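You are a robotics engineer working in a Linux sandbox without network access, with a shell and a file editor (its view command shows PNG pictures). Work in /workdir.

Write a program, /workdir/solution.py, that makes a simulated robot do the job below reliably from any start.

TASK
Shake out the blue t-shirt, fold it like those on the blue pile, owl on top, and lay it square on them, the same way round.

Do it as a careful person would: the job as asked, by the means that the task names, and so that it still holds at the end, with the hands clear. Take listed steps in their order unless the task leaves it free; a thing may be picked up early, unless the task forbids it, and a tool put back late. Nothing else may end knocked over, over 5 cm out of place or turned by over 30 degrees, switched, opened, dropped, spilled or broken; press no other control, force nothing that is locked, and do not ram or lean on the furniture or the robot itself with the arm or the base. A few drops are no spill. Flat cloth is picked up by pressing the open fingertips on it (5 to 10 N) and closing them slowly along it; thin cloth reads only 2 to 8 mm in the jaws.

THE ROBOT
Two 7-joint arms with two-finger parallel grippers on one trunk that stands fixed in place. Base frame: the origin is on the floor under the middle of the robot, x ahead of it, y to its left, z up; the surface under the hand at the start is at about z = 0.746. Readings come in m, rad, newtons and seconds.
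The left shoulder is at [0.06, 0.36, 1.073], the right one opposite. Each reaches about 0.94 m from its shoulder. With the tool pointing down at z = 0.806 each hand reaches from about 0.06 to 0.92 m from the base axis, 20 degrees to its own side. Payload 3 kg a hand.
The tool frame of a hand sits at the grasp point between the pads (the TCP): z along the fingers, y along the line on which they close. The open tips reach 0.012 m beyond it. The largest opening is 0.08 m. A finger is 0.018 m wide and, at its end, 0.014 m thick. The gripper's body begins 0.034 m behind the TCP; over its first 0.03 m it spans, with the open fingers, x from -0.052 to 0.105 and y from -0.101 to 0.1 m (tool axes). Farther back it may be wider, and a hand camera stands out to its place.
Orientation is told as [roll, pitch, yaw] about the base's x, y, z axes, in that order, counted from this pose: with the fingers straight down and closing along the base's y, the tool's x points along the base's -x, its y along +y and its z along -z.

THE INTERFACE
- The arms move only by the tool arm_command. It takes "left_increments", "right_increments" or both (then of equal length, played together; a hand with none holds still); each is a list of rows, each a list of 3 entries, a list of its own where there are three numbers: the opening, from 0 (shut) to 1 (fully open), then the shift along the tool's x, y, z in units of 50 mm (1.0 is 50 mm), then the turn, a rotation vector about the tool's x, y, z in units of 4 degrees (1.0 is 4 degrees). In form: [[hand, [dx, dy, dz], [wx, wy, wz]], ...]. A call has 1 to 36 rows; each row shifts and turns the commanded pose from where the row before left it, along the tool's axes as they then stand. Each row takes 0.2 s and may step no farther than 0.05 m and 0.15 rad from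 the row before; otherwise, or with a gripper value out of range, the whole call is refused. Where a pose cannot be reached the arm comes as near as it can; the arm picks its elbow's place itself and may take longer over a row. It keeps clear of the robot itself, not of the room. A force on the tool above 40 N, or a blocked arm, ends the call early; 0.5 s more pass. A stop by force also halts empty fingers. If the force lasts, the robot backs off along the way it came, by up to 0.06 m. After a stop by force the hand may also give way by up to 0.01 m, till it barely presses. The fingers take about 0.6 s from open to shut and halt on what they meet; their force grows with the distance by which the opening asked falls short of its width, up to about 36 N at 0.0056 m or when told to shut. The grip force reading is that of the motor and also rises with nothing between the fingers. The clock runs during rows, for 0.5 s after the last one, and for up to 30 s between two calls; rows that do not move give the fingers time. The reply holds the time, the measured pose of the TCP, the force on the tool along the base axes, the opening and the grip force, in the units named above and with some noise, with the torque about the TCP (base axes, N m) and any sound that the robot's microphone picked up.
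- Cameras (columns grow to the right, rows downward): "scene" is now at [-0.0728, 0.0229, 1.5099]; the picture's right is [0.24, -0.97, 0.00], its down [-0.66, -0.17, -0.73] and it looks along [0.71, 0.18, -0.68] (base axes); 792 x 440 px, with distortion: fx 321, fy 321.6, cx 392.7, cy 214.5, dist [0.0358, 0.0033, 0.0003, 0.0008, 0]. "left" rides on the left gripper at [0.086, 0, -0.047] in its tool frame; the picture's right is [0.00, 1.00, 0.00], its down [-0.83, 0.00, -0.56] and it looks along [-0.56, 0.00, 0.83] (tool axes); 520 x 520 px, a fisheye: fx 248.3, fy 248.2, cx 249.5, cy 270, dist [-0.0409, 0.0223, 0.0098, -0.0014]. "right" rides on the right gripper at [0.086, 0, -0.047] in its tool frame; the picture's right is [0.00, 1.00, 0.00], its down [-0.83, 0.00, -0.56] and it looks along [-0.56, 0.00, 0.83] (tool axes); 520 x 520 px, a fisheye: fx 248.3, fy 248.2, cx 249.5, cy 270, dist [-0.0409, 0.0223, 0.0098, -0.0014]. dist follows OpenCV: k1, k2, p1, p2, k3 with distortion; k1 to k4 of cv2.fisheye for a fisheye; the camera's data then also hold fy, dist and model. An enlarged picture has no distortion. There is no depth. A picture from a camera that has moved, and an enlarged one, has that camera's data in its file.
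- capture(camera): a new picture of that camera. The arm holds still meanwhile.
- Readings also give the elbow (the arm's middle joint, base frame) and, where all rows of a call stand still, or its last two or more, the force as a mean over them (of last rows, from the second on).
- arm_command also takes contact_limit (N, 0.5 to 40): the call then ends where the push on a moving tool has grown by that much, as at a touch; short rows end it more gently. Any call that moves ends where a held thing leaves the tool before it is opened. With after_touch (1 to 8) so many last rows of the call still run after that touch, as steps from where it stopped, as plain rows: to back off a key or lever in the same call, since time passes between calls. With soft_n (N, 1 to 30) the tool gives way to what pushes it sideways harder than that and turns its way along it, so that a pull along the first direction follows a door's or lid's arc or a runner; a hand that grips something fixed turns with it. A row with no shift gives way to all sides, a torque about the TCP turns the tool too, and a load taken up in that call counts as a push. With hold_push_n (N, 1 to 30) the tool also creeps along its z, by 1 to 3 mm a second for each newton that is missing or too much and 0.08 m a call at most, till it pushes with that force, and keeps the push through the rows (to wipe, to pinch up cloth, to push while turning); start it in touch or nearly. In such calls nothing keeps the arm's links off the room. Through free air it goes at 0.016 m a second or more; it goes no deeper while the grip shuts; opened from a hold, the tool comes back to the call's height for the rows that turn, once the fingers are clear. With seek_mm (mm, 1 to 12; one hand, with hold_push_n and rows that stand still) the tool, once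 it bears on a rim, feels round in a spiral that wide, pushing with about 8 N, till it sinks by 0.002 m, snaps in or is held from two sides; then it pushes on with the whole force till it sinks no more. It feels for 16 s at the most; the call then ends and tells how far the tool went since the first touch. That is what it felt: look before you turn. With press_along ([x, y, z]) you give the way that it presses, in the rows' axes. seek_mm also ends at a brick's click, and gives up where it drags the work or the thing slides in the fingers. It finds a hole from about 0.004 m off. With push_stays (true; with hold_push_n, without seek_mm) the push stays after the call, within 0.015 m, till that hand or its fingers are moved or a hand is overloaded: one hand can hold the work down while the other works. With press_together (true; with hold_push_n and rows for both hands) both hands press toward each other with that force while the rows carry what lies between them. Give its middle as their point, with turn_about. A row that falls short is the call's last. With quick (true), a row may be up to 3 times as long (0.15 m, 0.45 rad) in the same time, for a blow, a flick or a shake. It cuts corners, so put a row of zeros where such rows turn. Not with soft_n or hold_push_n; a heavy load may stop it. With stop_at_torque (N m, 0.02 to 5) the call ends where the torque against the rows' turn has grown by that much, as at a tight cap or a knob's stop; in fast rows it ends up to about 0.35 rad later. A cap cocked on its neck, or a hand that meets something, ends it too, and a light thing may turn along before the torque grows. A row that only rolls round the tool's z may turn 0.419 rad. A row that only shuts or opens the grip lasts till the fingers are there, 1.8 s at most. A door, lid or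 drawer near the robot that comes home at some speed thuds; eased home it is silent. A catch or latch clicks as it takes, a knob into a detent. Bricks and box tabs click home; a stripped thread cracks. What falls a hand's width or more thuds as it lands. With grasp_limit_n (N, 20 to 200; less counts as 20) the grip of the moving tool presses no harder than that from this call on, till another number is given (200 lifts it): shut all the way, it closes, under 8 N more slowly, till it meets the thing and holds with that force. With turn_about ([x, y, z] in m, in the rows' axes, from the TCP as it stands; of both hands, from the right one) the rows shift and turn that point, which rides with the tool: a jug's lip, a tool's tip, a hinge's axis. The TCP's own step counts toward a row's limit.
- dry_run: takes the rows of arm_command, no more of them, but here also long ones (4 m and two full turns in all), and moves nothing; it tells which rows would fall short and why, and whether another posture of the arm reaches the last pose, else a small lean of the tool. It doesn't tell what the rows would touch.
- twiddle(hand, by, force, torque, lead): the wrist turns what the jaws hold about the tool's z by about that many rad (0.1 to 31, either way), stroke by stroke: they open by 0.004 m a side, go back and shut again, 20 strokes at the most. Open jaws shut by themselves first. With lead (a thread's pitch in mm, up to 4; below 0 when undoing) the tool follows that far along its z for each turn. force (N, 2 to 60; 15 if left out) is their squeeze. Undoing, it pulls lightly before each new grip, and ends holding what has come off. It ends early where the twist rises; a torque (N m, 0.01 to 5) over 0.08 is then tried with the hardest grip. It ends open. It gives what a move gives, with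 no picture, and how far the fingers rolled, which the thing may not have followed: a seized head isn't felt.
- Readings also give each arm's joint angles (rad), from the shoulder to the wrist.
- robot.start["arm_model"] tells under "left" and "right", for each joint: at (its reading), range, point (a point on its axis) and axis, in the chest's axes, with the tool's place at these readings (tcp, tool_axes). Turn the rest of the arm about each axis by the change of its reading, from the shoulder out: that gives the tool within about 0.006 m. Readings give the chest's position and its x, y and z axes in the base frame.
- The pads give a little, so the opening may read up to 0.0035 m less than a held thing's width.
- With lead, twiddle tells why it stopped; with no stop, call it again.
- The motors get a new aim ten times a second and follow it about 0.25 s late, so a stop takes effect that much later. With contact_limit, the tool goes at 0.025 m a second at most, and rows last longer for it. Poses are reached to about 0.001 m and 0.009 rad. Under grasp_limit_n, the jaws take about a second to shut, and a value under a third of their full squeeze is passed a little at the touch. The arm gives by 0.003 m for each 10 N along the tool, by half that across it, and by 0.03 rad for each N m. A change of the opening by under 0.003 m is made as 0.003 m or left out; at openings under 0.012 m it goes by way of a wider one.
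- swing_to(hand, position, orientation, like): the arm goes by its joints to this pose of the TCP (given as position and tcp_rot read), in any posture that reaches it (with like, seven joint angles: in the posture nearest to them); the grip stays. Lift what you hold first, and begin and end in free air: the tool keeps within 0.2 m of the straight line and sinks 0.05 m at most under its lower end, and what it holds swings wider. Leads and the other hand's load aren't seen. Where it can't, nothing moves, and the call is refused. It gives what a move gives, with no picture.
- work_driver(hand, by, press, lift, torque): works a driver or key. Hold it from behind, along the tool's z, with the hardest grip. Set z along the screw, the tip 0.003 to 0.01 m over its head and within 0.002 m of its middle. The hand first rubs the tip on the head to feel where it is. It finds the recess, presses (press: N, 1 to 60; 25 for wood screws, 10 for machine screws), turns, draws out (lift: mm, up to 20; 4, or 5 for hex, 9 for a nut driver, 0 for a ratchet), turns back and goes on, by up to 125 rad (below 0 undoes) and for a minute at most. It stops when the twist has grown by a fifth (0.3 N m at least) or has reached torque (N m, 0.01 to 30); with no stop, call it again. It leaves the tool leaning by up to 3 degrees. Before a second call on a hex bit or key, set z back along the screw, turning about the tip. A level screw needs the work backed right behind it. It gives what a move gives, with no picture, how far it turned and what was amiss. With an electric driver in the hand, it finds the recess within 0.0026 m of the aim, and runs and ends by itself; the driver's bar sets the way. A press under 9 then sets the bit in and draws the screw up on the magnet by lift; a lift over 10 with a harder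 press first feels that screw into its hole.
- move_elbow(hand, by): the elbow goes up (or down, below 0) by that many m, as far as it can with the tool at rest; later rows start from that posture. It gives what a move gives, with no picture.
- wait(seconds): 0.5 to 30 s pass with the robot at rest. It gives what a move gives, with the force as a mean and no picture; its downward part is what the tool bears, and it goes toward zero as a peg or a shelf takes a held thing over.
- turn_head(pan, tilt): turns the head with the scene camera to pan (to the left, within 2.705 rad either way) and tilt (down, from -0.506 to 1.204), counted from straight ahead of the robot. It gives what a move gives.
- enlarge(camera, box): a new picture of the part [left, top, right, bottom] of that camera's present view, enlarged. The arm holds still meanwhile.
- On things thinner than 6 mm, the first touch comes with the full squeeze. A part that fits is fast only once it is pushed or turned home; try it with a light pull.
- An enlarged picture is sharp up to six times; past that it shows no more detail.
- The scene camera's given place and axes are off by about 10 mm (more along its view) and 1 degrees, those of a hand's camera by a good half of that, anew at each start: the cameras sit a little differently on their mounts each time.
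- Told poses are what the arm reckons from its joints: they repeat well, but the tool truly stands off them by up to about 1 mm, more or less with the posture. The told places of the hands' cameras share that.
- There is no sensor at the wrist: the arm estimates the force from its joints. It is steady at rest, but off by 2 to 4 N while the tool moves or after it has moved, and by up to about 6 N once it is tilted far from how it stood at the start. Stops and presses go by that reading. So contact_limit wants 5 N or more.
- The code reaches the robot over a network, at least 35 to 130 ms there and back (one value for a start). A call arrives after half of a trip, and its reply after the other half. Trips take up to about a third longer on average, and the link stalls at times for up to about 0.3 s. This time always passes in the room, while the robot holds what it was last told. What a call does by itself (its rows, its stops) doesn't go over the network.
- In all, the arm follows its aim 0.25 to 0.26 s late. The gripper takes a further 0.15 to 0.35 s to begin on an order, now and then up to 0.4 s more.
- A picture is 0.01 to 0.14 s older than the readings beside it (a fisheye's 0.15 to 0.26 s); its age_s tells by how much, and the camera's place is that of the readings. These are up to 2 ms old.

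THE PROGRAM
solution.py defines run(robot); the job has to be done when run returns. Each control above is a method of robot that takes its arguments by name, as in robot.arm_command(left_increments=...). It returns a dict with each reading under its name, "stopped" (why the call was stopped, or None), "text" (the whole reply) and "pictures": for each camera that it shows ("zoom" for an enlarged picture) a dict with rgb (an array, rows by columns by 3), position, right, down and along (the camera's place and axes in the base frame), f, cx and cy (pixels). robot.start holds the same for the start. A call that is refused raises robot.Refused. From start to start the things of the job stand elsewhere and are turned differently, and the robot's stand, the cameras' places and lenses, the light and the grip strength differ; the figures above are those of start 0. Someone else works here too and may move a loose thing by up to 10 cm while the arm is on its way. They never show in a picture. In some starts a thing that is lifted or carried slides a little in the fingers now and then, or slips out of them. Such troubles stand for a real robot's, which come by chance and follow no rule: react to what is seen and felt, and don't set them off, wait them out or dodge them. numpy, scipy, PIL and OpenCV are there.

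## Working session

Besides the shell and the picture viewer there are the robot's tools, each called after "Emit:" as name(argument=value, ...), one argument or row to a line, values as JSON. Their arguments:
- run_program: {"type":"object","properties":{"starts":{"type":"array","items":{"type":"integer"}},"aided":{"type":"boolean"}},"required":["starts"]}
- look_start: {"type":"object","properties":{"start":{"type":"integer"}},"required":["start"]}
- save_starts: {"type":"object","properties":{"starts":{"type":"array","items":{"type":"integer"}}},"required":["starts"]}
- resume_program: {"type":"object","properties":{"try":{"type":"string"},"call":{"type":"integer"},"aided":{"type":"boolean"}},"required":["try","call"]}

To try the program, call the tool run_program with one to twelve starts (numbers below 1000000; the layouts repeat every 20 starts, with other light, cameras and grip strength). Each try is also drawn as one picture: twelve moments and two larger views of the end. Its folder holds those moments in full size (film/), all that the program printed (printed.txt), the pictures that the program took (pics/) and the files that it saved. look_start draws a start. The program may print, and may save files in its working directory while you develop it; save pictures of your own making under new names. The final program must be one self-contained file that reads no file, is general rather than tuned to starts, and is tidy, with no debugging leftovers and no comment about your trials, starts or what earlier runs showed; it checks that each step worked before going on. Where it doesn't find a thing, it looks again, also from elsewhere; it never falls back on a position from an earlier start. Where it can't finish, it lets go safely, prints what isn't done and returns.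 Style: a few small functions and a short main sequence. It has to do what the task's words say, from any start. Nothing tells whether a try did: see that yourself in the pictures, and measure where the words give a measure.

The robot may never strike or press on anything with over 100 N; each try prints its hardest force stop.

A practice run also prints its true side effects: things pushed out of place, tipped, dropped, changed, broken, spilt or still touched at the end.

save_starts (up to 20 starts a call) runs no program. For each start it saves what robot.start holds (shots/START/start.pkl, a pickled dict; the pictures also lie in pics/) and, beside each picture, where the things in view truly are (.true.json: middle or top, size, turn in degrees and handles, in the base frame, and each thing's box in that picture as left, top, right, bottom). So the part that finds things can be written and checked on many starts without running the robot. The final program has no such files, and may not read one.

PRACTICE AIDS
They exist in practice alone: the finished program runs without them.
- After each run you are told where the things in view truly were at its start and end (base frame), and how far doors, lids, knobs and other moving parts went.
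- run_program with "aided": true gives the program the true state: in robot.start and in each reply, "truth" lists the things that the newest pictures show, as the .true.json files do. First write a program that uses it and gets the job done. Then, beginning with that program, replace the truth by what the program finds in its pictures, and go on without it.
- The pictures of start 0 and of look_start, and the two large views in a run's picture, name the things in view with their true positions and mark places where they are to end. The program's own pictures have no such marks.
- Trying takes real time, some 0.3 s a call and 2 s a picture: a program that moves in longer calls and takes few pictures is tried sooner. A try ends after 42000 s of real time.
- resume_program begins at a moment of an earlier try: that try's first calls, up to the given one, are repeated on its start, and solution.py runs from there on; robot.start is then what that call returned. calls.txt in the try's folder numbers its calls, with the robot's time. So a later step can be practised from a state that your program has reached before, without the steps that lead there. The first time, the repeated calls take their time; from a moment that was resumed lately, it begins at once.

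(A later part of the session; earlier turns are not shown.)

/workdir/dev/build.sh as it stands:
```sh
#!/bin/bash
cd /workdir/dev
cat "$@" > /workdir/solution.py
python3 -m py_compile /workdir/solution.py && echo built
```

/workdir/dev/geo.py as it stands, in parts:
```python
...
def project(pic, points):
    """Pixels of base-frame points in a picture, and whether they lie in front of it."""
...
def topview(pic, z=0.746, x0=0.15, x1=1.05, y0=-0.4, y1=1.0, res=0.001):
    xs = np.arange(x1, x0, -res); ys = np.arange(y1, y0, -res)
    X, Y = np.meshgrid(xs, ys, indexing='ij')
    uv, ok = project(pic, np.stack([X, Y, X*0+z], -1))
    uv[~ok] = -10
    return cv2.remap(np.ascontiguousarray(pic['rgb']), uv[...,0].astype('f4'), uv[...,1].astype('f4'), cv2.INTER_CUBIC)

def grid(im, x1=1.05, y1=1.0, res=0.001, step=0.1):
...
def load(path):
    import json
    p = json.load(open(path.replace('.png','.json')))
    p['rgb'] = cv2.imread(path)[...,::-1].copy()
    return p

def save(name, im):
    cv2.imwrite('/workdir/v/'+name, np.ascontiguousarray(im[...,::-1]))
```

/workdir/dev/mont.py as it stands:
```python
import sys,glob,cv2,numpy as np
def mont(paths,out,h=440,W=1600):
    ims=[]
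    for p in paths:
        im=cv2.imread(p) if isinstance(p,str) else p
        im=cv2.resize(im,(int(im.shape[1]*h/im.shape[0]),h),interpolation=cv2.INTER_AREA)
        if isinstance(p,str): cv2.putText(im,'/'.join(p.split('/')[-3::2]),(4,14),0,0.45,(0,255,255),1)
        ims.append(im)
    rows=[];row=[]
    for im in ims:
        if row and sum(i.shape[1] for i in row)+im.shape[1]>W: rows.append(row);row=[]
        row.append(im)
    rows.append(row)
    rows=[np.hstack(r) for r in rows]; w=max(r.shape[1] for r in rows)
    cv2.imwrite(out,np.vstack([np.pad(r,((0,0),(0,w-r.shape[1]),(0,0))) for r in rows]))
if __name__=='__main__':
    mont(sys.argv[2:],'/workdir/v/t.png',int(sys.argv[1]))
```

View /workdir/v/t.png

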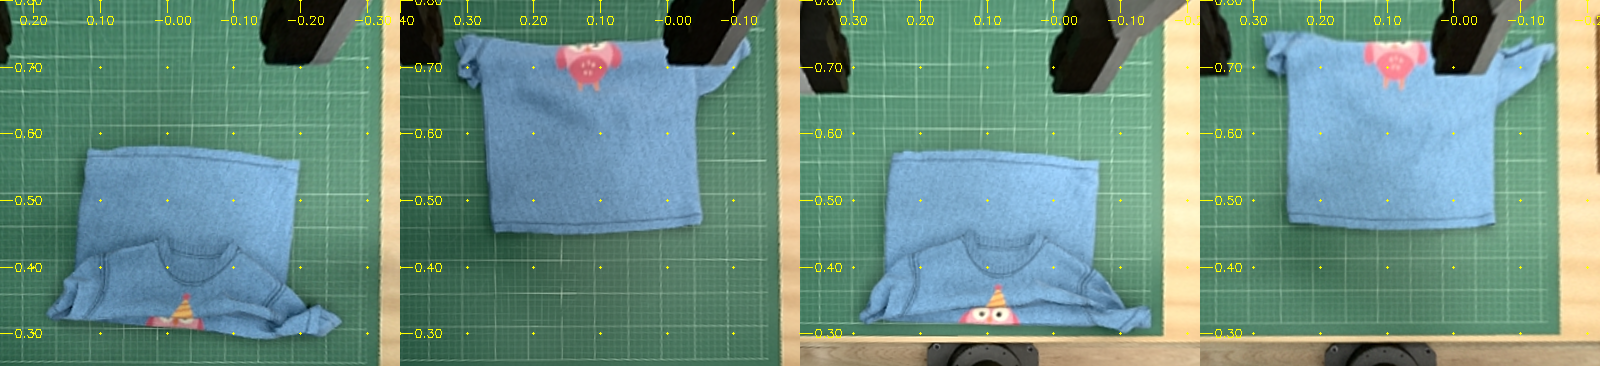

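```bash
cd /workdir/dev && cat > mot.py <<'EOF'

HANDS = ("left", "right")
SIDE = {"left": 1, "right": -1}
DOWN = np.diag([-1.0, 1.0, -1.0])
FULL_OPENING = 0.08
TIP = 0.012


def unit(v):
    v = np.asarray(v, float)
    return v / max(np.linalg.norm(v), 1e-9)


def heading(v):
    return np.arctan2(v[1], v[0])


def along(angle):
    return np.array([np.cos(angle), np.sin(angle)])


def wrap(angle, middle=0.0, period=2 * np.pi):
    return (angle - middle + period / 2) % period + middle - period / 2


def pose(xy, z, yaw=0.0, lean=(0.0, 0.0)):
    """A tool pose as one vector; lean is the angle by which the fingers point along x and y."""
    return np.array([xy[0], xy[1], z, yaw, lean[0], lean[1]], float)


def axes(p):
    return (Rot.from_rotvec([p[5], -p[4], 0]) * Rot.from_rotvec([0, 0, p[3]])).as_matrix() @ DOWN


class Arms:
    """Moves the hands through poses in the base frame and keeps the newest readings."""

    def __init__(self, robot):
        self.robot, self.state = robot, dict(robot.start)
        chest = np.array(self.state["chest position"])
        self.shoulder = {h: chest + self.state["arm_model"][h]["point"][0] for h in HANDS}
        self.opening = {h: self.width(h) if self.width(h) > 0.02 else 0.0 for h in HANDS}

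    def call(self, name, **arguments):
        reply = getattr(self.robot, name)(**arguments)
        self.state.update(reply)
        return reply

    def width(self, hand):
        return self.state[hand + "_grip_width"]

    def azimuth(self, hand, xy):
        return heading(np.asarray(xy)[:2] - self.shoulder[hand][:2])

    def easy_yaw(self, hand, xy):
        """The middle of the wrist's range of turn at this place."""
        return self.azimuth(hand, xy) - 0.785 * SIDE[hand]

    def at(self, hand):
        position = self.state[hand + "_position"]
        turn = Rot.from_euler("xyz", self.state[hand + "_tcp_rot"])
        fingers = turn.apply([0, 0, -1])
        lean = unit(fingers[:2]) * np.arccos(np.clip(-fingers[2], -1, 1))
        yaw = heading((Rot.from_rotvec([-lean[1], lean[0], 0]) * turn).apply([1, 0, 0]))
        return pose(position, position[2], wrap(yaw, self.easy_yaw(hand, position)), lean)

    def stretch(self, hand, p):
        """Distance from the shoulder to the wrist in this pose."""
        fingers = axes(p)[:, 2]
        out = np.append(along(self.azimuth(hand, p)), 0)
        wrist = p[:3] - 0.207 * fingers - 0.088 * unit(out - fingers * (out @ fingers))
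        return np.linalg.norm(wrist - self.shoulder[hand])

    def reachable(self, hand, p):
        """The pose, leaning just as far as the arm's length demands."""
        p = np.array(p, float)
        for _ in range(60):
            length = self.stretch(hand, p)
            if 0.24 <= length <= 0.70:
                break
            p[4:] += 0.01 * along(self.azimuth(hand, p)) * (1 if length > 0.70 else -1)
        return p

    def play(self, tracks, **options):
        """Runs, for each hand, a list of (pose, opening), one to a row."""
        last = {h: self.at(h) for h in tracks}
        for first in range(0, max(map(len, tracks.values())), 36):
            increments = {}
            for hand, track in tracks.items():
                rows = increments[hand + "_increments"] = []
                for p, opening in track[first:first + 36]:
                    back = axes(last[hand]).T
                    shift = back @ (p - last[hand])[:3] / 0.05
                    turn = Rot.from_matrix(back @ axes(p)).as_rotvec(degrees=True) / 4
                    rows.append([float(opening / FULL_OPENING), shift.tolist(), turn.tolist()])
                    last[hand], self.opening[hand] = p, opening
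            reply = self.call("arm_command", **increments, **options)
            if reply["stopped"]:
                return False
        return True

    def move(self, ways, opening=None, step=0.048, rest=0, **options):
        """Takes each hand through its list of poses, all hands in step. False if it was stopped."""
        last = {h: self.at(h) for h in ways}
        tracks = {h: [] for h in ways}
        for k in range(max(map(len, ways.values()))):
            goal = {h: self.reachable(h, way[min(k, len(way) - 1)]) for h, way in ways.items()}
            legs = [goal[h] - last[h] for h in ways]
            rows = int(np.ceil(max(max(np.linalg.norm(d[:3]) / step, np.linalg.norm(d[3:]) / 0.135, 1) for d in legs)))
            for hand in ways:
                grip = self.opening[hand] if opening is None else opening
                tracks[hand] += [(p, grip) for p in np.linspace(last[hand], goal[hand], rows + 1)[1:]]
            last = goal
        return self.play({h: track + track[-1:] * rest for h, track in tracks.items()}, **options)

    def grip(self, hands, opening, rows=1, **options):
        return self.play({h: [(self.at(h), opening)] * rows for h in hands}, **options)

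    def capture(self, camera):
        return self.call("capture", camera=camera)["pictures"][camera]
EOF
cat > dbg.py <<'EOF'

import time as _time
_LOG = open("log.txt", "w")
def log(*a):
    print(*a, file=_LOG, flush=True)
def _f(v, n=3):
    return ",".join(f"{x:.{n}f}" for x in v)
def _call(self, name, **kw):
    t = _time.time()
    reply = getattr(self.robot, name)(**kw)
    self.state.update(reply)
    s = self.state
    self.n = getattr(self, "n", 0) + 1
    head = reply["text"].split("time:")[0].strip().replace("\n", " ")
    log(f"[{self.n} {name[:3]} {_time.time()-t:.0f}s t={s['time']:.0f}]", (reply.get("stopped") or head)[:130],
        *[f"{h[0]}:{_f(self.at(h)[:3])} {_f(self.at(h)[3:],2)} F{_f(s[h+'_force'],0)} w{1000*s[h+'_grip_width']:.1f}" for h in HANDS if h + "_increments" in kw])
    if name == "capture":
        shirt(self)
    return reply
Arms.call = _call
def shirt(a, quiet=False):
    for t in a.state.get('truth', []):
        if t['name'] == 'blue t-shirt':
            if not quiet:
                log('    T', *[_f(c) for c in t['own_corners']], 'N', _f(t['neck']), 'open', t['lies_open'], 'top', t['top_z'])
            return t
EOF
cat > x_common.py <<'EOF'

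ZT = 0.754
def pinch(a, spots, opening=0.045, thick=0.004):
    a.move({h: [pose(xy, ZT + 0.07, yaw), pose(xy, ZT + thick + 0.015, yaw), pose(xy, ZT + thick + 0.004, yaw)] for h, (xy, yaw) in spots.items()}, opening=opening)
    a.grip(spots, opening, 4, hold_push_n=7)
    a.grip(spots, 0.0)
def view(a, hand, xy, z=1.08, park=True):
    o = 'left' if hand == 'right' else 'right'
    ways = {hand: [a.at(hand) + [0, 0, 0.06, 0, 0, 0], pose([xy[0] - 0.02, xy[1]], z, 0, (-0.3, 0))]}
    if park:
        ways[o] = [a.at(o) + [0, 0, 0.06, 0, 0, 0], pose([0.45, xy[1] + 0.42 * SIDE[o]], 1.0, 0)]
    a.move(ways)
    a.capture(hand)
    return shirt(a, True)
def phase1(a, yc):
    t = shirt(a, True)
    C = np.array(t['own_corners'])
    ang = heading(C[2] - C[3]) - np.arctan2(-0.118, 0.166)
    Q = np.array([[np.cos(ang), -np.sin(ang)], [np.sin(ang), np.cos(ang)]])
    A = C[2, :2] + Q @ [0.006, 0.008]
    B = C[3, :2] + Q @ [-0.012, -0.004]
    a.move({'right': [pose(A, 0.92, ang - 0.35)], 'left': [pose([0.45, 0.35], 1.0)]})
    pinch(a, {'right': (A, ang - 0.35)})
    a.move({'right': [pose(A, 0.8, ang - 0.35), pose(A - [0.03, 0.08], 0.84, ang - 0.35, (0, 0.5))], 'left': [pose(B + [0, 0.1], 0.95, ang)]})
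    pinch(a, {'left': (B, ang)})
    a.move({'left': [pose(B + [0, 0.03], 1.0, ang - 0.5), pose([0.45, yc + 0.18], 1.1, -1.5)], 'right': [pose([0.7, A[1] - 0.06], 1.0, ang - 0.7), pose([0.45, yc - 0.18], 1.1, -1.5)]})
    way = [(0.33, 1.05), (0.68, 0.775)]
    a.move({h: [pose([x, yc + 0.205 * SIDE[h]], z, -1.5) for x, z in way] for h in HANDS})
    a.grip(HANDS, 0.05)
def phase2(a, yc, k):
    t = view(a, 'left', [0.55, yc])
    C = np.array(t['own_corners'])[:2, :2]
    C = C[np.argsort(-C[:, 1])]
    v = unit(C[0] - C[1]); u = np.array([v[1], -v[0]]); th = heading(u)
    tw = [0, 0.6][k % 2]
    spots = {h: (c - SIDE[h] * 0.022 * v + 0.014 * u, th - SIDE[h] * (np.pi / 2 - tw)) for h, c in zip(HANDS, C)}
    a.move({h: [pose(xy, 0.9, yaw)] for h, (xy, yaw) in spots.items()}, opening=0.045)
    pinch(a, spots)
    d = np.linalg.norm(spots['left'][0] - spots['right'][0]) / 2
    def both(way, **kw):
        return a.move({h: [pose([x, yc + d * SIDE[h]], z, -SIDE[h] * (np.pi / 2 - tw)) for x, z in way] for h in HANDS}, **kw)
    both([(0.5, 1.0), (0.45, 1.25)])
    both([(0.52, 1.32), (0.52, 1.32), (0.45, 1.22), (0.45, 1.22), (0.52, 1.32), (0.52, 1.32), (0.45, 1.25)], quick=True, step=0.145)
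    a.capture('scene')
    both([(0.29, 1.19), (0.36, 1.13), (0.72, 0.772)])
    return d
EOF
cat > e4.py <<'EOF'

def flip(a, h, P, Q, yaw, height, grab=True, end=0.022):
    P, Q = np.array(P), np.array(Q)
    if grab:
        a.move({h: [pose(P, 0.86, yaw)]}, opening=0.045)
        pinch(a, {h: (P, yaw)})
    d = unit(Q - P)
    way = [pose(P + (Q - P) * (1 - np.cos(t)) / 2, ZT + height * np.sin(t) + end * t / np.pi, yaw, -d * 0.35 * t / np.pi) for t in np.linspace(0, np.pi, 9)[1:]]
    a.move({h: way})
    a.grip([h], 0.04)
def run(robot):
    a = Arms(robot)
    t = shirt(a)
    k = [-0.16, 0.001, -0.021, 0.016, 0.019, -0.018].index(t['centre'][1])
    yc = t['centre'][1] + 0.1
    phase1(a, yc)
    d = phase2(a, yc, k)
    if k == 2:
        for h in HANDS:
            p = a.at(h)
            flip(a, h, p[:2], [p[0], yc + SIDE[h] * (0.18 - d - 0.005)], p[3], 0.04, grab=False)
            a.move({h: [a.at(h) + [0, 0, 0.08, 0, 0, 0], pose([0.6, yc + 0.3 * SIDE[h]], 0.95, p[3])]})
    else:
        a.grip(HANDS, 0.05)
    t = view(a, 'left', [0.52, yc])
    C = np.array(t['own_corners'])[:, :2]
    N = np.array(t['neck'])[:2]
    M = C[:2].mean(0)
    u = unit(M - N); v = np.array([-u[1], u[0]]); th = heading(u)
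    hem = dict(zip(HANDS, C[:2][np.argsort(-C[:2, 1])]))
    cuff = dict(zip(HANDS, C[2:][np.argsort(-C[2:, 1])]))
    def mirror(P, h):
        return P - 2 * v * ((P - M) @ v - SIDE[h] * 0.088)
    def away(h):
        a.move({h: [a.at(h) + [0, 0, 0.08, 0, 0, 0], pose([0.5, yc + 0.35 * SIDE[h]], 0.98, 0)]})
    for h in ('left', 'right'):
        s = SIDE[h]
        par = k in (1, 5)
        jobs = [(cuff[h] - s * v * 0.03 + u * 0.012, th - s * (np.pi / 2 if par else 0) , 0.08)]
        if k in (0, 1, 4):
            jobs.append((hem[h] - s * v * 0.012 - u * 0.025, th - s * (np.pi / 2 if par else 0), 0.04))
        if k == 4:
            jobs = jobs[::-1]
        if k in (3, 5):
            jobs = [(hem[h] - s * v * 0.012 - u * 0.13, th, 0.04)] + jobs
        for j, (P, yaw, ht) in enumerate(jobs):
            flip(a, h, P, mirror(P, h), yaw, ht)
            view(a, h, [0.52, yc], 1.02, park=False)
        away(h)
EOF
./build.sh geo.py mot.py dbg.py x_common.py e4.py
```

```text
built
```

Emit:
run_program(
  starts=[12,14,3,7,10,15],
  aided=true,
)

```text
start 12: the program ran to its end; ended at 135 s after 58 calls; force stops 0; side effects: none; picture: runs/006_start12/film.png
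truly, at the start (base frame, m): blue t-shirt middle [0.713, -0.16, 0.774], its own corners (two of the hem, then the upper outer ends) [[0.643, -0.196, 0.743], [0.705, -0.159, 0.743], [0.798, -0.23, 0.743], [0.632, -0.112, 0.743]], the middle of its top edge [0.799, -0.147, 0.747], 20% lying open; blue album page middle [0.612, -0.455, 0.756], turned -90.0 degrees; purple album page middle [0.524, -0.455, 0.756], turned -90.0 degrees; yellow album page middle [0.7, -0.455, 0.756], turned -90.0 degrees; spacer strip middle [0.662, -0.55, 0.755], turned -90.0 degrees; spacer strip middle [0.662, -0.6, 0.755], turned -90.0 degrees; yellow napkin middle [0.662, 0.434, 0.766], its own corners [[0.687, 0.53, 0.768], [0.654, 0.429, 0.742], [0.716, 0.334, 0.742], [0.728, 0.5, 0.742]], 29% lying open
truly, at the end (base frame, m): blue t-shirt middle [0.535, -0.055, 0.754], its own corners (two of the hem, then the upper outer ends) [[0.693, -0.083, 0.761], [0.714, -0.091, 0.763], [0.487, -0.135, 0.76], [0.528, 0.049, 0.75]], the middle of its top edge [0.344, -0.039, 0.745], 50% lying open; purple album page middle [0.524, -0.455, 0.756], turned -90.0 degrees; blue album page middle [0.612, -0.455, 0.756], turned -90.0 degrees; folded blue t-shirt middle [0.419, 0.47, 0.773], turned -89.0 degrees; yellow napkin middle [0.662, 0.434, 0.766], its own corners [[0.687, 0.53, 0.768], [0.654, 0.429, 0.742], [0.716, 0.334, 0.742], [0.728, 0.5, 0.742]], 29% lying open; folded blue t-shirt middle [0.429, 0.475, 0.752], turned -91.0 degrees; yellow album page middle [0.7, -0.455, 0.756], turned -90.0 degrees; spacer strip middle [0.662, -0.55, 0.755], turned -90.0 degrees; spacer strip middle [0.662, -0.6, 0.755], turned -90.0 degrees; album back cover middle [0.552, -0.65, 0.767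], turned -90.0 degrees; spacer strip middle [0.662, -0.65, 0.755], turned -90.0 degrees

start 14: the program ran to its end; ended at 135 s after 58 calls; force stops 0; side effects: none; picture: runs/006_start14/film.png
truly, at the start (base frame, m): blue t-shirt middle [0.669, 0.001, 0.774], its own corners (two of the hem, then the upper outer ends) [[0.592, 0.022, 0.743], [0.664, 0.007, 0.743], [0.684, -0.108, 0.743], [0.642, 0.092, 0.743]], the middle of its top edge [0.741, -0.047, 0.747], 21% lying open; purple album page middle [0.524, -0.305, 0.756], turned -90.0 degrees; blue album page middle [0.612, -0.305, 0.756], turned -90.0 degrees; spacer strip middle [0.662, -0.4, 0.755], turned -90.0 degrees; yellow album page middle [0.7, -0.305, 0.756], turned -90.0 degrees; spacer strip middle [0.662, -0.45, 0.755], turned -90.0 degrees; album back cover middle [0.552, -0.5, 0.767], turned -90.0 degrees; spacer strip middle [0.662, -0.5, 0.755], turned -90.0 degrees
truly, at the end (base frame, m): blue t-shirt middle [0.543, 0.1, 0.755], its own corners (two of the hem, then the upper outer ends) [[0.679, 0.079, 0.748], [0.714, 0.061, 0.778], [0.452, 0.086, 0.791], [0.457, 0.126, 0.754]], the middle of its top edge [0.352, 0.102, 0.744], 37% lying open; purple album page middle [0.524, -0.305, 0.756], turned -90.0 degrees; blue album page middle [0.612, -0.305, 0.756], turned -90.0 degrees; folded blue t-shirt middle [0.419, 0.62, 0.773], turned -89.0 degrees; yellow napkin middle [0.662, 0.584, 0.766], its own corners [[0.687, 0.68, 0.768], [0.654, 0.579, 0.742], [0.716, 0.484, 0.742], [0.728, 0.65, 0.742]], 29% lying open; folded blue t-shirt middle [0.429, 0.625, 0.752], turned -91.0 degrees; yellow album page middle [0.7, -0.305, 0.756], turned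 -90.0 degrees; spacer strip middle [0.662, -0.4, 0.755], turned -90.0 degrees; spacer strip middle [0.662, -0.45, 0.755], turned -90.0 degrees; album back cover middle [0.552, -0.5, 0.767], turned -90.0 degrees; spacer strip middle [0.662, -0.5, 0.755], turned -90.0 degrees

start 3: the program crashed; ended at 0 s after 1 calls; force stops 0; side effects: none; picture: runs/006_start3/film.png
truly, at the start (base frame, m): blue t-shirt middle [0.691, -0.021, 0.774], its own corners (two of the hem, then the upper outer ends) [[0.613, -0.038, 0.743], [0.683, -0.019, 0.743], [0.754, -0.112, 0.743], [0.625, 0.047, 0.743]], the middle of its top edge [0.777, -0.031, 0.747], 20% lying open; purple album page middle [0.574, -0.305, 0.756], turned -90.0 degrees; blue album page middle [0.662, -0.305, 0.756], turned -90.0 degrees; yellow album page middle [0.75, -0.305, 0.756], turned -90.0 degrees; spacer strip middle [0.712, -0.4, 0.755], turned -90.0 degrees
truly, at the end (base frame, m): blue t-shirt middle [0.691, -0.021, 0.774], its own corners (two of the hem, then the upper outer ends) [[0.613, -0.038, 0.743], [0.683, -0.019, 0.743], [0.754, -0.112, 0.743], [0.625, 0.047, 0.743]], the middle of its top edge [0.777, -0.031, 0.747], 20% lying open; purple album page middle [0.574, -0.305, 0.756], turned -90.0 degrees; blue album page middle [0.662, -0.305, 0.756], turned -90.0 degrees; yellow album page middle [0.75, -0.305, 0.756], turned -90.0 degrees; spacer strip middle [0.712, -0.4, 0.755], turned -90.0 degrees
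Traceback (most recent call last):
  File "solution.py", line 261, in run
    phase1(a, yc)
    ~~~~~~^^^^^^^
  File "solution.py", line 221, in phase1
    a.move({'right': [pose(A, 0.92, ang - 0.35)], 'left': [pose([0.45, 0.35], 1.0)]})
    ~~~~~~^^^^^^^^^^^^^^^^^^^^^^^^^^^^^^^^^^^^^^^^^^^^^^^^^^^^^^^^^^^^^^^^^^^^^^^^^^^
  File "solution.py", line 167, in move
    return self.play({h: track + track[-1:] * rest for h, track in tracks.items()}, **options)
           ~~~~~~~~~^^^^^^^^^^^^^^^^^^^^^^^^^^^^^^^^^^^^^^^^^^^^^^^^^^^^^^^^^^^^^^^^^^^^^^^^^^
  File "solution.py", line 150, in play
    reply = self.call("arm_command", **increments, **options)
  File "solution.py", line 183, in _call
    reply = getattr(self.robot, name)(**kw)
Refused: 1.00125 is not a number from 0 to 1

start 7: the program ran to its end; ended at 122 s after 58 calls; force stops 0; side effects: none; picture: runs/006_start7/film.png
truly, at the start (base frame, m): blue t-shirt middle [0.676, 0.016, 0.774], its own corners (two of the hem, then the upper outer ends) [[0.597, 0.012, 0.743], [0.669, 0.019, 0.743], [0.724, -0.084, 0.743], [0.622, 0.093, 0.743]], the middle of its top edge [0.76, -0.008, 0.747], 20% lying open; blue album page middle [0.612, -0.305, 0.756], turned -90.0 degrees; purple album page middle [0.524, -0.305, 0.756], turned -90.0 degrees; yellow album page middle [0.7, -0.305, 0.756], turned -90.0 degrees; spacer strip middle [0.662, -0.4, 0.755], turned -90.0 degrees; spacer strip middle [0.662, -0.45, 0.755], turned -90.0 degrees; album back cover middle [0.552, -0.5, 0.767], turned -90.0 degrees; spacer strip middle [0.662, -0.5, 0.755], turned -90.0 degrees
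truly, at the end (base frame, m): blue t-shirt middle [0.559, 0.112, 0.751], its own corners (two of the hem, then the upper outer ends) [[0.704, 0.262, 0.762], [0.691, -0.034, 0.767], [0.536, 0.042, 0.752], [0.534, 0.105, 0.768]], the middle of its top edge [0.358, 0.108, 0.744], 55% lying open; purple album page middle [0.524, -0.305, 0.756], turned -90.0 degrees; blue album page middle [0.612, -0.305, 0.756], turned -90.0 degrees; folded blue t-shirt middle [0.419, 0.62, 0.773], turned -89.0 degrees; folded blue t-shirt middle [0.429, 0.625, 0.752], turned -91.0 degrees; yellow napkin middle [0.662, 0.584, 0.766], its own corners [[0.687, 0.68, 0.768], [0.654, 0.579, 0.742], [0.716, 0.484, 0.742], [0.728, 0.65, 0.742]], 29% lying open; yellow album page middle [0.7, -0.305, 0.756], turned -90.0 degrees; spacer strip middle [0.662, -0.4, 0.755], turned -90.0 degrees; spacer strip middle [0.662, -0.45, 0.755], turned -90.0 degrees; album back cover middle [0.552, -0.5, 0.767], turned -90.0 degrees; spacer strip middle [0.662, -0.5, 0.755], turned -90.0 degrees

start 10: the program ran to its end; ended at 133 s after 58 calls; force stops 0; side effects: none; picture: runs/006_start10/film.png
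truly, at the start (base frame, m): blue t-shirt middle [0.679, 0.019, 0.774], its own corners (two of the hem, then the upper outer ends) [[0.6, 0.013, 0.743], [0.672, 0.022, 0.743], [0.73, -0.079, 0.743], [0.623, 0.095, 0.743]], the middle of its top edge [0.763, -0.003, 0.747], 21% lying open; blue album page middle [0.612, -0.305, 0.756], turned -90.0 degrees; purple album page middle [0.524, -0.305, 0.756], turned -90.0 degrees; yellow album page middle [0.7, -0.305, 0.756], turned -90.0 degrees; spacer strip middle [0.662, -0.4, 0.755], turned -90.0 degrees; spacer strip middle [0.662, -0.45, 0.755], turned -90.0 degrees; album back cover middle [0.552, -0.5, 0.767], turned -90.0 degrees; spacer strip middle [0.662, -0.5, 0.755], turned -90.0 degrees
truly, at the end (base frame, m): blue t-shirt middle [0.527, 0.078, 0.753], its own corners (two of the hem, then the upper outer ends) [[0.724, 0.096, 0.763], [0.727, 0.072, 0.767], [0.462, 0.026, 0.761], [0.444, 0.096, 0.759]], the middle of its top edge [0.338, 0.043, 0.744], 45% lying open; purple album page middle [0.524, -0.305, 0.756], turned -90.0 degrees; blue album page middle [0.612, -0.305, 0.756], turned -90.0 degrees; folded blue t-shirt middle [0.419, 0.62, 0.773], turned -89.0 degrees; folded blue t-shirt middle [0.429, 0.625, 0.752], turned -91.0 degrees; yellow napkin middle [0.662, 0.584, 0.766], its own corners [[0.687, 0.68, 0.768], [0.654, 0.579, 0.742], [0.716, 0.484, 0.742], [0.728, 0.65, 0.742]], 29% lying open; yellow album page middle [0.7, -0.305, 0.756], turned -90.0 degrees; spacer strip middle [0.662, -0.4, 0.755], turned -90.0 degrees; spacer strip middle [0.662, -0.45, 0.755], turned -90.0 degrees; album back cover middle [0.552, -0.5, 0.767], turned -90.0 degrees; spacer strip middle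 [0.662, -0.5, 0.755], turned -90.0 degrees

start 15: the program ran to its end; ended at 118 s after 58 calls; force stops 0; side effects: none; picture: runs/006_start15/film.png
truly, at the start (base frame, m): blue t-shirt middle [0.706, -0.018, 0.774], its own corners (two of the hem, then the upper outer ends) [[0.627, -0.007, 0.743], [0.7, -0.013, 0.743], [0.735, -0.125, 0.743], [0.667, 0.068, 0.743]], the middle of its top edge [0.784, -0.057, 0.747], 21% lying open; purple album page middle [0.574, -0.305, 0.756], turned -90.0 degrees; blue album page middle [0.662, -0.305, 0.756], turned -90.0 degrees; spacer strip middle [0.712, -0.4, 0.755], turned -90.0 degrees; yellow album page middle [0.75, -0.305, 0.756], turned -90.0 degrees; album back cover middle [0.602, -0.5, 0.767], turned -90.0 degrees; spacer strip middle [0.712, -0.45, 0.755], turned -90.0 degrees; spacer strip middle [0.712, -0.5, 0.755], turned -90.0 degrees
truly, at the end (base frame, m): blue t-shirt middle [0.551, 0.066, 0.752], its own corners (two of the hem, then the upper outer ends) [[0.682, 0.228, 0.762], [0.673, -0.033, 0.775], [0.494, -0.095, 0.743], [0.492, 0.142, 0.762]], the middle of its top edge [0.355, 0.1, 0.744], 52% lying open; purple album page middle [0.574, -0.305, 0.756], turned -90.0 degrees; blue album page middle [0.662, -0.305, 0.756], turned -90.0 degrees; folded blue t-shirt middle [0.469, 0.621, 0.773], turned -89.0 degrees; folded blue t-shirt middle [0.479, 0.625, 0.752], turned -91.0 degrees; yellow napkin middle [0.712, 0.584, 0.766], its own corners [[0.737, 0.68, 0.768], [0.704, 0.579, 0.742], [0.766, 0.484, 0.742], [0.778, 0.65, 0.742]], 29% lying open; spacer strip middle [0.712, -0.4, 0.755], turned -90.0 degrees; yellow album page middle [0.75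, -0.305, 0.756], turned -90.0 degrees; album back cover middle [0.602, -0.5, 0.767], turned -90.0 degrees; spacer strip middle [0.712, -0.45, 0.755], turned -90.0 degrees; spacer strip middle [0.712, -0.5, 0.755], turned -90.0 degrees
```

```bash
cd /workdir/dev; cat > tv.py <<'EOF'
import sys,glob
from geo import *
from mont import mont
def tops(run,skip=1,x0=0.24,x1=0.82,w=0.29,res=0.0018):
    out=[]
    fs=[f for f in sorted(glob.glob(f'../runs/{run}/pics/*.png')) if ('left' in f or 'right' in f) and '000_' not in f][skip:]
    for f in fs:
        p=load(f); yc=p['position'][1]
        im=grid(topview(p,0.748,x0,x1,yc-w,yc+w,res),x1,yc+w,res)[:int((x1-x0)/res),:int(2*w/res)]
        im=np.ascontiguousarray(im[...,::-1]); cv2.putText(im,run+' '+f.split('/')[-1][:5],(4,im.shape[0]-6),0,0.45,(0,0,255),1)
        out.append(im)
    return out
if __name__=='__main__':
    ims=sum([tops(r,int(sys.argv[1])) for r in sys.argv[2:]],[])
    mont(ims,'/workdir/v/t.png',ims[0].shape[0],1620)
EOF
python3 tv.py 1 006_start12 006_start14 006_start7 006_start10 006_start15; tail -n +14 ../runs/006_start12/log.txt | head -42 | cut -c1-200
```

```text
[13 cap 1s t=37] taken
    T 0.417,0.117,0.744 0.425,-0.193,0.751 0.681,-0.255,0.751 0.696,0.128,0.762 N 0.576,-0.045,0.744 open 0.64 top 0.775
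[14 arm 2s t=41]  l:0.433,0.096,0.900 -1.55,0.00,-0.00 F-1,-0,0 w45.2 r:0.439,-0.172,0.900 1.59,-0.01,0.00 F-0,-0,1 w44.9
[15 arm 4s t=43]  l:0.432,0.095,0.762 -1.54,0.00,0.00 F-0,0,-1 w45.2 r:0.439,-0.171,0.762 1.59,0.00,0.00 F-1,-0,1 w44.9
[16 arm 13s t=44]  l:0.432,0.095,0.756 -1.54,0.01,-0.00 F-2,1,6 w45.2 r:0.439,-0.171,0.756 1.59,0.01,0.00 F-2,-1,8 w44.7
[17 arm 22s t=46]  l:0.433,0.095,0.756 -1.54,0.01,-0.00 F0,-1,7 w3.8 r:0.441,-0.171,0.757 1.60,0.01,0.00 F1,-1,10 w3.5
[18 arm 37s t=50]  l:0.450,0.072,1.247 -1.57,-0.00,0.01 F-0,-1,-1 w3.8 r:0.452,-0.190,1.247 1.57,-0.01,-0.01 F-0,-0,0 w3.5
[19 arm 30s t=53]  l:0.451,0.073,1.250 -1.57,0.00,-0.00 F-1,-1,-0 w3.8 r:0.450,-0.193,1.249 1.57,0.00,0.00 F-1,0,0 w3.5
[20 cap 1s t=53] taken
    T 0.450,0.093,1.239 0.447,-0.210,1.247 0.478,-0.232,0.911 0.562,0.098,0.936 N 0.480,-0.060,0.837 open 0.2 top 1.259
[21 arm 46s t=58]  l:0.718,0.072,0.772 -1.57,-0.00,0.00 F-1,-0,-2 w3.8 r:0.720,-0.192,0.773 1.57,0.00,0.00 F-1,-1,1 w3.5
[22 arm 19s t=60]  l:0.718,0.072,0.771 -1.57,-0.00,0.00 F-0,-0,-1 w50.2 r:0.720,-0.192,0.773 1.57,0.00,0.00 F-1,-1,1 w50.2
[23 arm 13s t=64]  l:0.500,-0.059,1.080 0.00,-0.30,-0.00 F0,-1,0 w50.2 r:0.451,-0.479,1.001 -0.00,-0.01,-0.00 F1,0,1 w50.2
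[24 cap 1s t=64] taken
    T 0.743,0.093,0.763 0.747,-0.204,0.757 0.485,-0.231,0.743 0.488,0.083,0.747 N 0.330,-0.061,0.744 open 0.83 top 0.778
[25 arm 1s t=66]  l:0.500,0.053,0.861 0.00,0.00,-0.00 F-1,-1,1 w45.2
[26 arm 5s t=67]  l:0.501,0.054,0.761 0.01,-0.00,0.00 F-0,0,1 w45.2
[27 arm 13s t=68]  l:0.501,0.054,0.758 0.01,-0.00,0.00 F-2,0,7 w45.2
[28 arm 32s t=71]  l:0.501,0.053,0.758 0.01,0.00,0.00 F0,-0,6 w7.5
[29 arm 29s t=73]  l:0.501,0.006,0.774 0.02,-0.01,0.35 F1,-0,-0 w7.5
[30 arm 46s t=79]  l:0.501,0.006,0.774 0.02,-0.01,0.35 F1,-0,-0 w40.6
[31 arm 17s t=81]  l:0.500,-0.060,1.020 -0.00,-0.30,0.00 F0,1,-0 w40.6
[32 cap 1s t=81] taken
    T 0.700,0.105,0.762 0.732,-0.184,0.757 0.475,-0.229,0.743 0.523,0.049,0.753 N 0.344,-0.028,0.745 open 0.73 top 0.809
[33 arm 3s t=83]  l:0.718,0.081,0.859 0.01,-0.00,-0.00 F0,-0,-0 w44.4
[34 arm 4s t=84]  l:0.719,0.081,0.762 0.02,0.00,0.00 F0,0,-0 w44.4
[35 arm 10s t=86]  l:0.720,0.081,0.756 0.02,0.00,-0.00 F-2,1,8 w44.4
[36 arm 18s t=88]  l:0.720,0.081,0.756 0.02,0.01,-0.00 F-0,-2,7 w2.3
[37 arm 21s t=90]  l:0.718,-0.016,0.771 0.01,0.06,0.31 F0,-0,-0 w2.3
[38 arm 41s t=96]  l:0.718,-0.016,0.770 0.01,0.06,0.31 F0,-1,-0 w40.3
[39 arm 10s t=98]  l:0.498,-0.059,1.019 -0.00,-0.29,0.00 F0,1,-0 w40.3
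[40 cap 1s t=98] taken
    T 0.699,-0.054,0.764 0.742,-0.172,0.757 0.475,-0.229,0.743 0.523,0.052,0.752 N 0.344,-0.028,0.745 open 0.66 top 0.807
[41 arm 2s t=101]  l:0.500,0.290,0.981 0.00,-0.00,-0.00 F0,-0,0 w40.3
[42 arm 1s t=103]  r:0.494,-0.200,0.860 0.01,-0.00,-0.01 F-0,0,0 w45.2
[43 arm 5s t=104]  r:0.498,-0.201,0.762 0.02,-0.00,0.01 F0,-0,2 w45.2
[44 arm 13s t=106]  r:0.498,-0.200,0.760 0.02,-0.00,0.01 F-1,-0,6 w44.9
[45 arm 34s t=108]  r:0.498,-0.201,0.761 0.02,0.00,0.01 F-1,1,7 w5.8
[46 arm 34s t=112]  r:0.494,-0.094,0.773 0.01,0.00,-0.35 F-1,0,1 w5.5
[47 arm 36s t=117]  r:0.494,-0.094,0.773 0.01,0.00,-0.35 F-1,0,0 w40.3
[48 arm 7s t=119]  r:0.500,-0.060,1.020 0.01,-0.30,-0.00 F-0,-1,1 w40.3
[49 cap 1s t=119] taken
```

View /workdir/v/t.png

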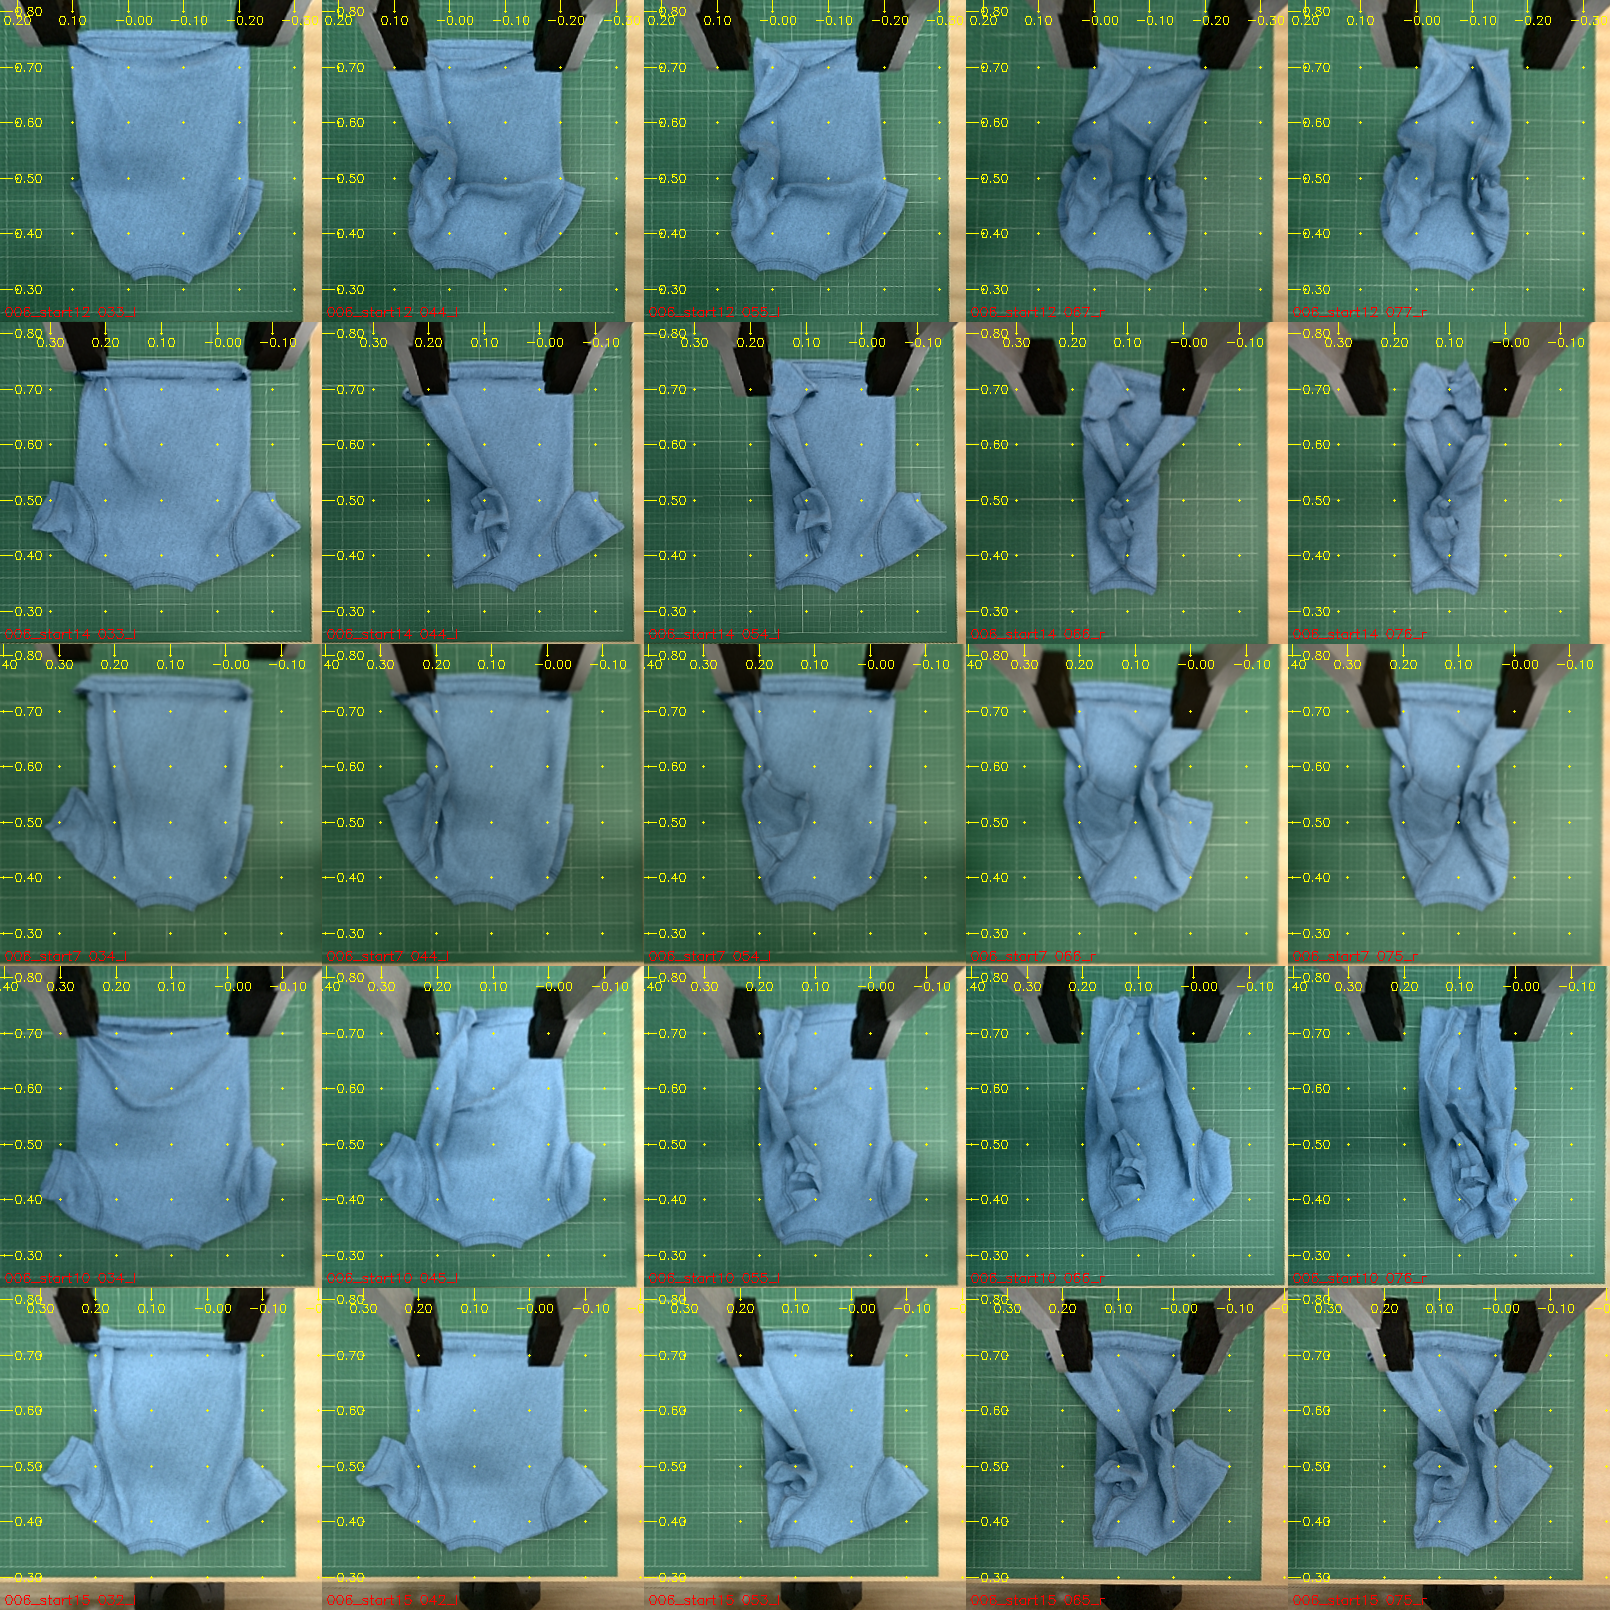

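```bash
cd /workdir/dev
python3 - <<'EOF'
import glob,cv2,numpy as np
from geo import *
from mont import mont
ims=[]
for s,yc in ((12,-0.06),(14,0.1),(7,0.116),(10,0.119),(15,0.082)):
    p=load(sorted(glob.glob(f'../runs/006_start{s}/pics/*scene.png'))[-1])
    Y,Z=np.meshgrid(np.arange(yc+0.3,yc-0.3,-0.002),np.arange(1.35,0.75,-0.002))
    uv,_=project(p,np.stack([Y*0+0.45,Y,Z],-1))
    ims.append(cv2.remap(p['rgb'],uv[...,0].astype('f4'),uv[...,1].astype('f4'),cv2.INTER_CUBIC))
save('t.png',np.hstack(ims))
EOF
for s in 12 14 7 10 15; do grep -A1 -E "^\[(20|24) " ../runs/006_start$s/log.txt | grep " T "; grep -E "^\[17 " ../runs/006_start$s/log.txt; done
```

```text
    T 0.450,0.093,1.239 0.447,-0.210,1.247 0.478,-0.232,0.911 0.562,0.098,0.936 N 0.480,-0.060,0.837 open 0.2 top 1.259
    T 0.743,0.093,0.763 0.747,-0.204,0.757 0.485,-0.231,0.743 0.488,0.083,0.747 N 0.330,-0.061,0.744 open 0.83 top 0.778
[17 arm 22s t=46]  l:0.433,0.095,0.756 -1.54,0.01,-0.00 F0,-1,7 w3.8 r:0.441,-0.171,0.757 1.60,0.01,0.00 F1,-1,10 w3.5
    T 0.430,0.249,1.242 0.444,-0.042,1.250 0.467,-0.050,0.913 0.515,0.295,0.931 N 0.520,0.103,0.845 open 0.24 top 1.256
    T 0.709,0.253,0.771 0.708,-0.038,0.770 0.451,-0.122,0.762 0.454,0.326,0.747 N 0.351,0.104,0.744 open 0.88 top 0.78
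[17 arm 59s t=45]  l:0.430,0.247,0.757 -0.94,0.00,0.00 F1,-2,7 w6.8 r:0.436,-0.022,0.756 1.00,0.00,0.01 F-3,-0,6 w3.2
    T 0.437,0.276,1.242 0.442,-0.025,1.247 0.380,-0.056,0.922 0.368,0.277,0.928 N 0.388,0.118,0.848 open 0.2 top 1.255
    T 0.712,0.273,0.770 0.703,-0.022,0.769 0.513,-0.021,0.743 0.479,0.319,0.744 N 0.351,0.118,0.744 open 0.75 top 0.777
[17 arm 50s t=52]  l:0.433,0.266,0.757 -0.95,0.00,-0.00 F-1,2,3 w3.5 r:0.439,0.002,0.757 1.00,0.00,0.00 F-1,-0,3 w5.4
    T 0.440,0.263,1.245 0.443,-0.030,1.247 0.526,-0.071,0.917 0.465,0.282,0.917 N 0.500,0.107,0.833 open 0.22 top 1.258
    T 0.723,0.265,0.761 0.724,-0.032,0.767 0.444,-0.031,0.743 0.421,0.325,0.753 N 0.324,0.102,0.744 open 0.91 top 0.767
[17 arm 47s t=53]  l:0.428,0.268,0.757 -1.53,0.00,0.00 F-0,0,1 w2.6 r:0.438,0.001,0.758 1.61,0.01,-0.00 F-0,-1,2 w4.1
    T 0.431,0.233,1.245 0.444,-0.061,1.249 0.496,-0.109,0.914 0.513,0.282,0.922 N 0.506,0.084,0.842 open 0.24 top 1.254
    T 0.702,0.231,0.773 0.700,-0.055,0.768 0.453,-0.128,0.743 0.471,0.294,0.756 N 0.346,0.092,0.744 open 0.82 top 0.781
[17 arm 31s t=38]  l:0.426,0.230,0.758 -0.94,0.00,0.00 F1,-0,2 w3.6 r:0.437,-0.037,0.757 1.00,0.00,0.00 F-2,1,9 w3.1
```

View /workdir/v/t.png

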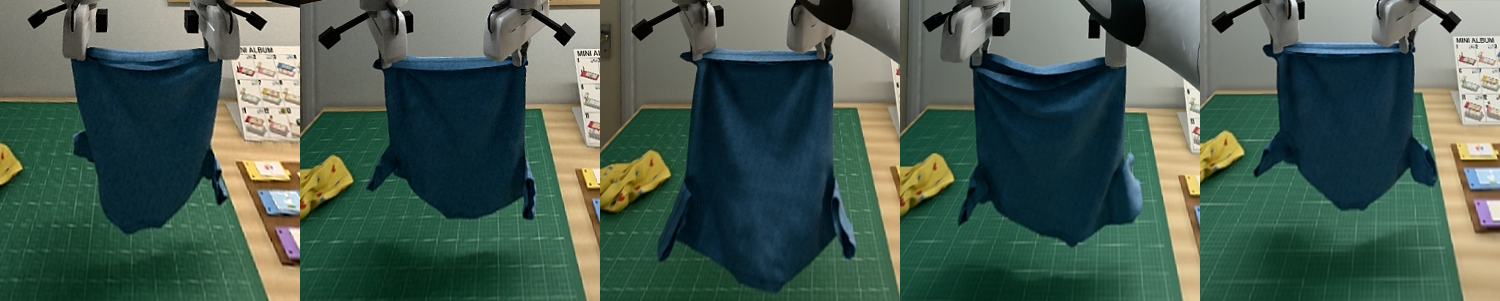

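```bash
cd /workdir/dev; sed -i 's/self.opening = {h: self.width(h) if/self.opening = {h: min(self.width(h), FULL_OPENING) if/' mot.py; cat > e5.py <<'EOF'

def eye(xy, z, yaw, tilt):
    """pose whose camera is over xy"""
    return pose(xy, z, yaw, -tilt * along(yaw))
def run(robot):
    import os, sys
    log(os.getcwd(), sys.argv, [k for k in os.environ])
    a = Arms(robot)
    t = shirt(a)
    yr = t['centre'][1] - 0.15
    a.move({'left': [eye([0.56, 0.33], 1.25, 0, 0.3)], 'right': [pose([0.45, -0.5], 1.1)]}, opening=0.08, rest=1)
    a.capture('left')
    c = np.array([0.45, yr + 0.25])
    for h in HANDS:
        s = SIDE[h]
        for p in (eye(c + [0.06, 0], 1.05, 0, 0.3), eye(c + [0.03, 0], 0.87, 0, 0.1), eye(c + 0.03 * along(-s * 1.1), 0.95, -s * 1.1, 0.4), eye(c + 0.03 * along(-s * 2.4), 0.95, -s * 2.4, 0.2)):
            a.move({h: [p]}, rest=1)
            a.capture(h)
        if h == 'left':
            a.move({h: [eye([0.47, yr + 0.77], 1.05, 0, 0.3)]}, rest=1)
            a.capture(h)
            a.move({h: [eye(np.array(t['centre'][:2]) + [0.02, 0], 1.08, 0, 0.3)]}, rest=1)
            a.capture(h)
            a.move({h: [eye([0.45, yr + 0.77], 1.1, 0, 0.0)]}, rest=1)
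    a.move({'right': [pose(c, 0.79, 0)]}, opening=0.04)
    a.move({'right': [pose(c, 0.768, 0)]})
    a.grip(['right'], 0.04, 8, hold_push_n=5)
    a.capture('right')
EOF
./build.sh geo.py mot.py dbg.py e5.py
```

```text
built
```

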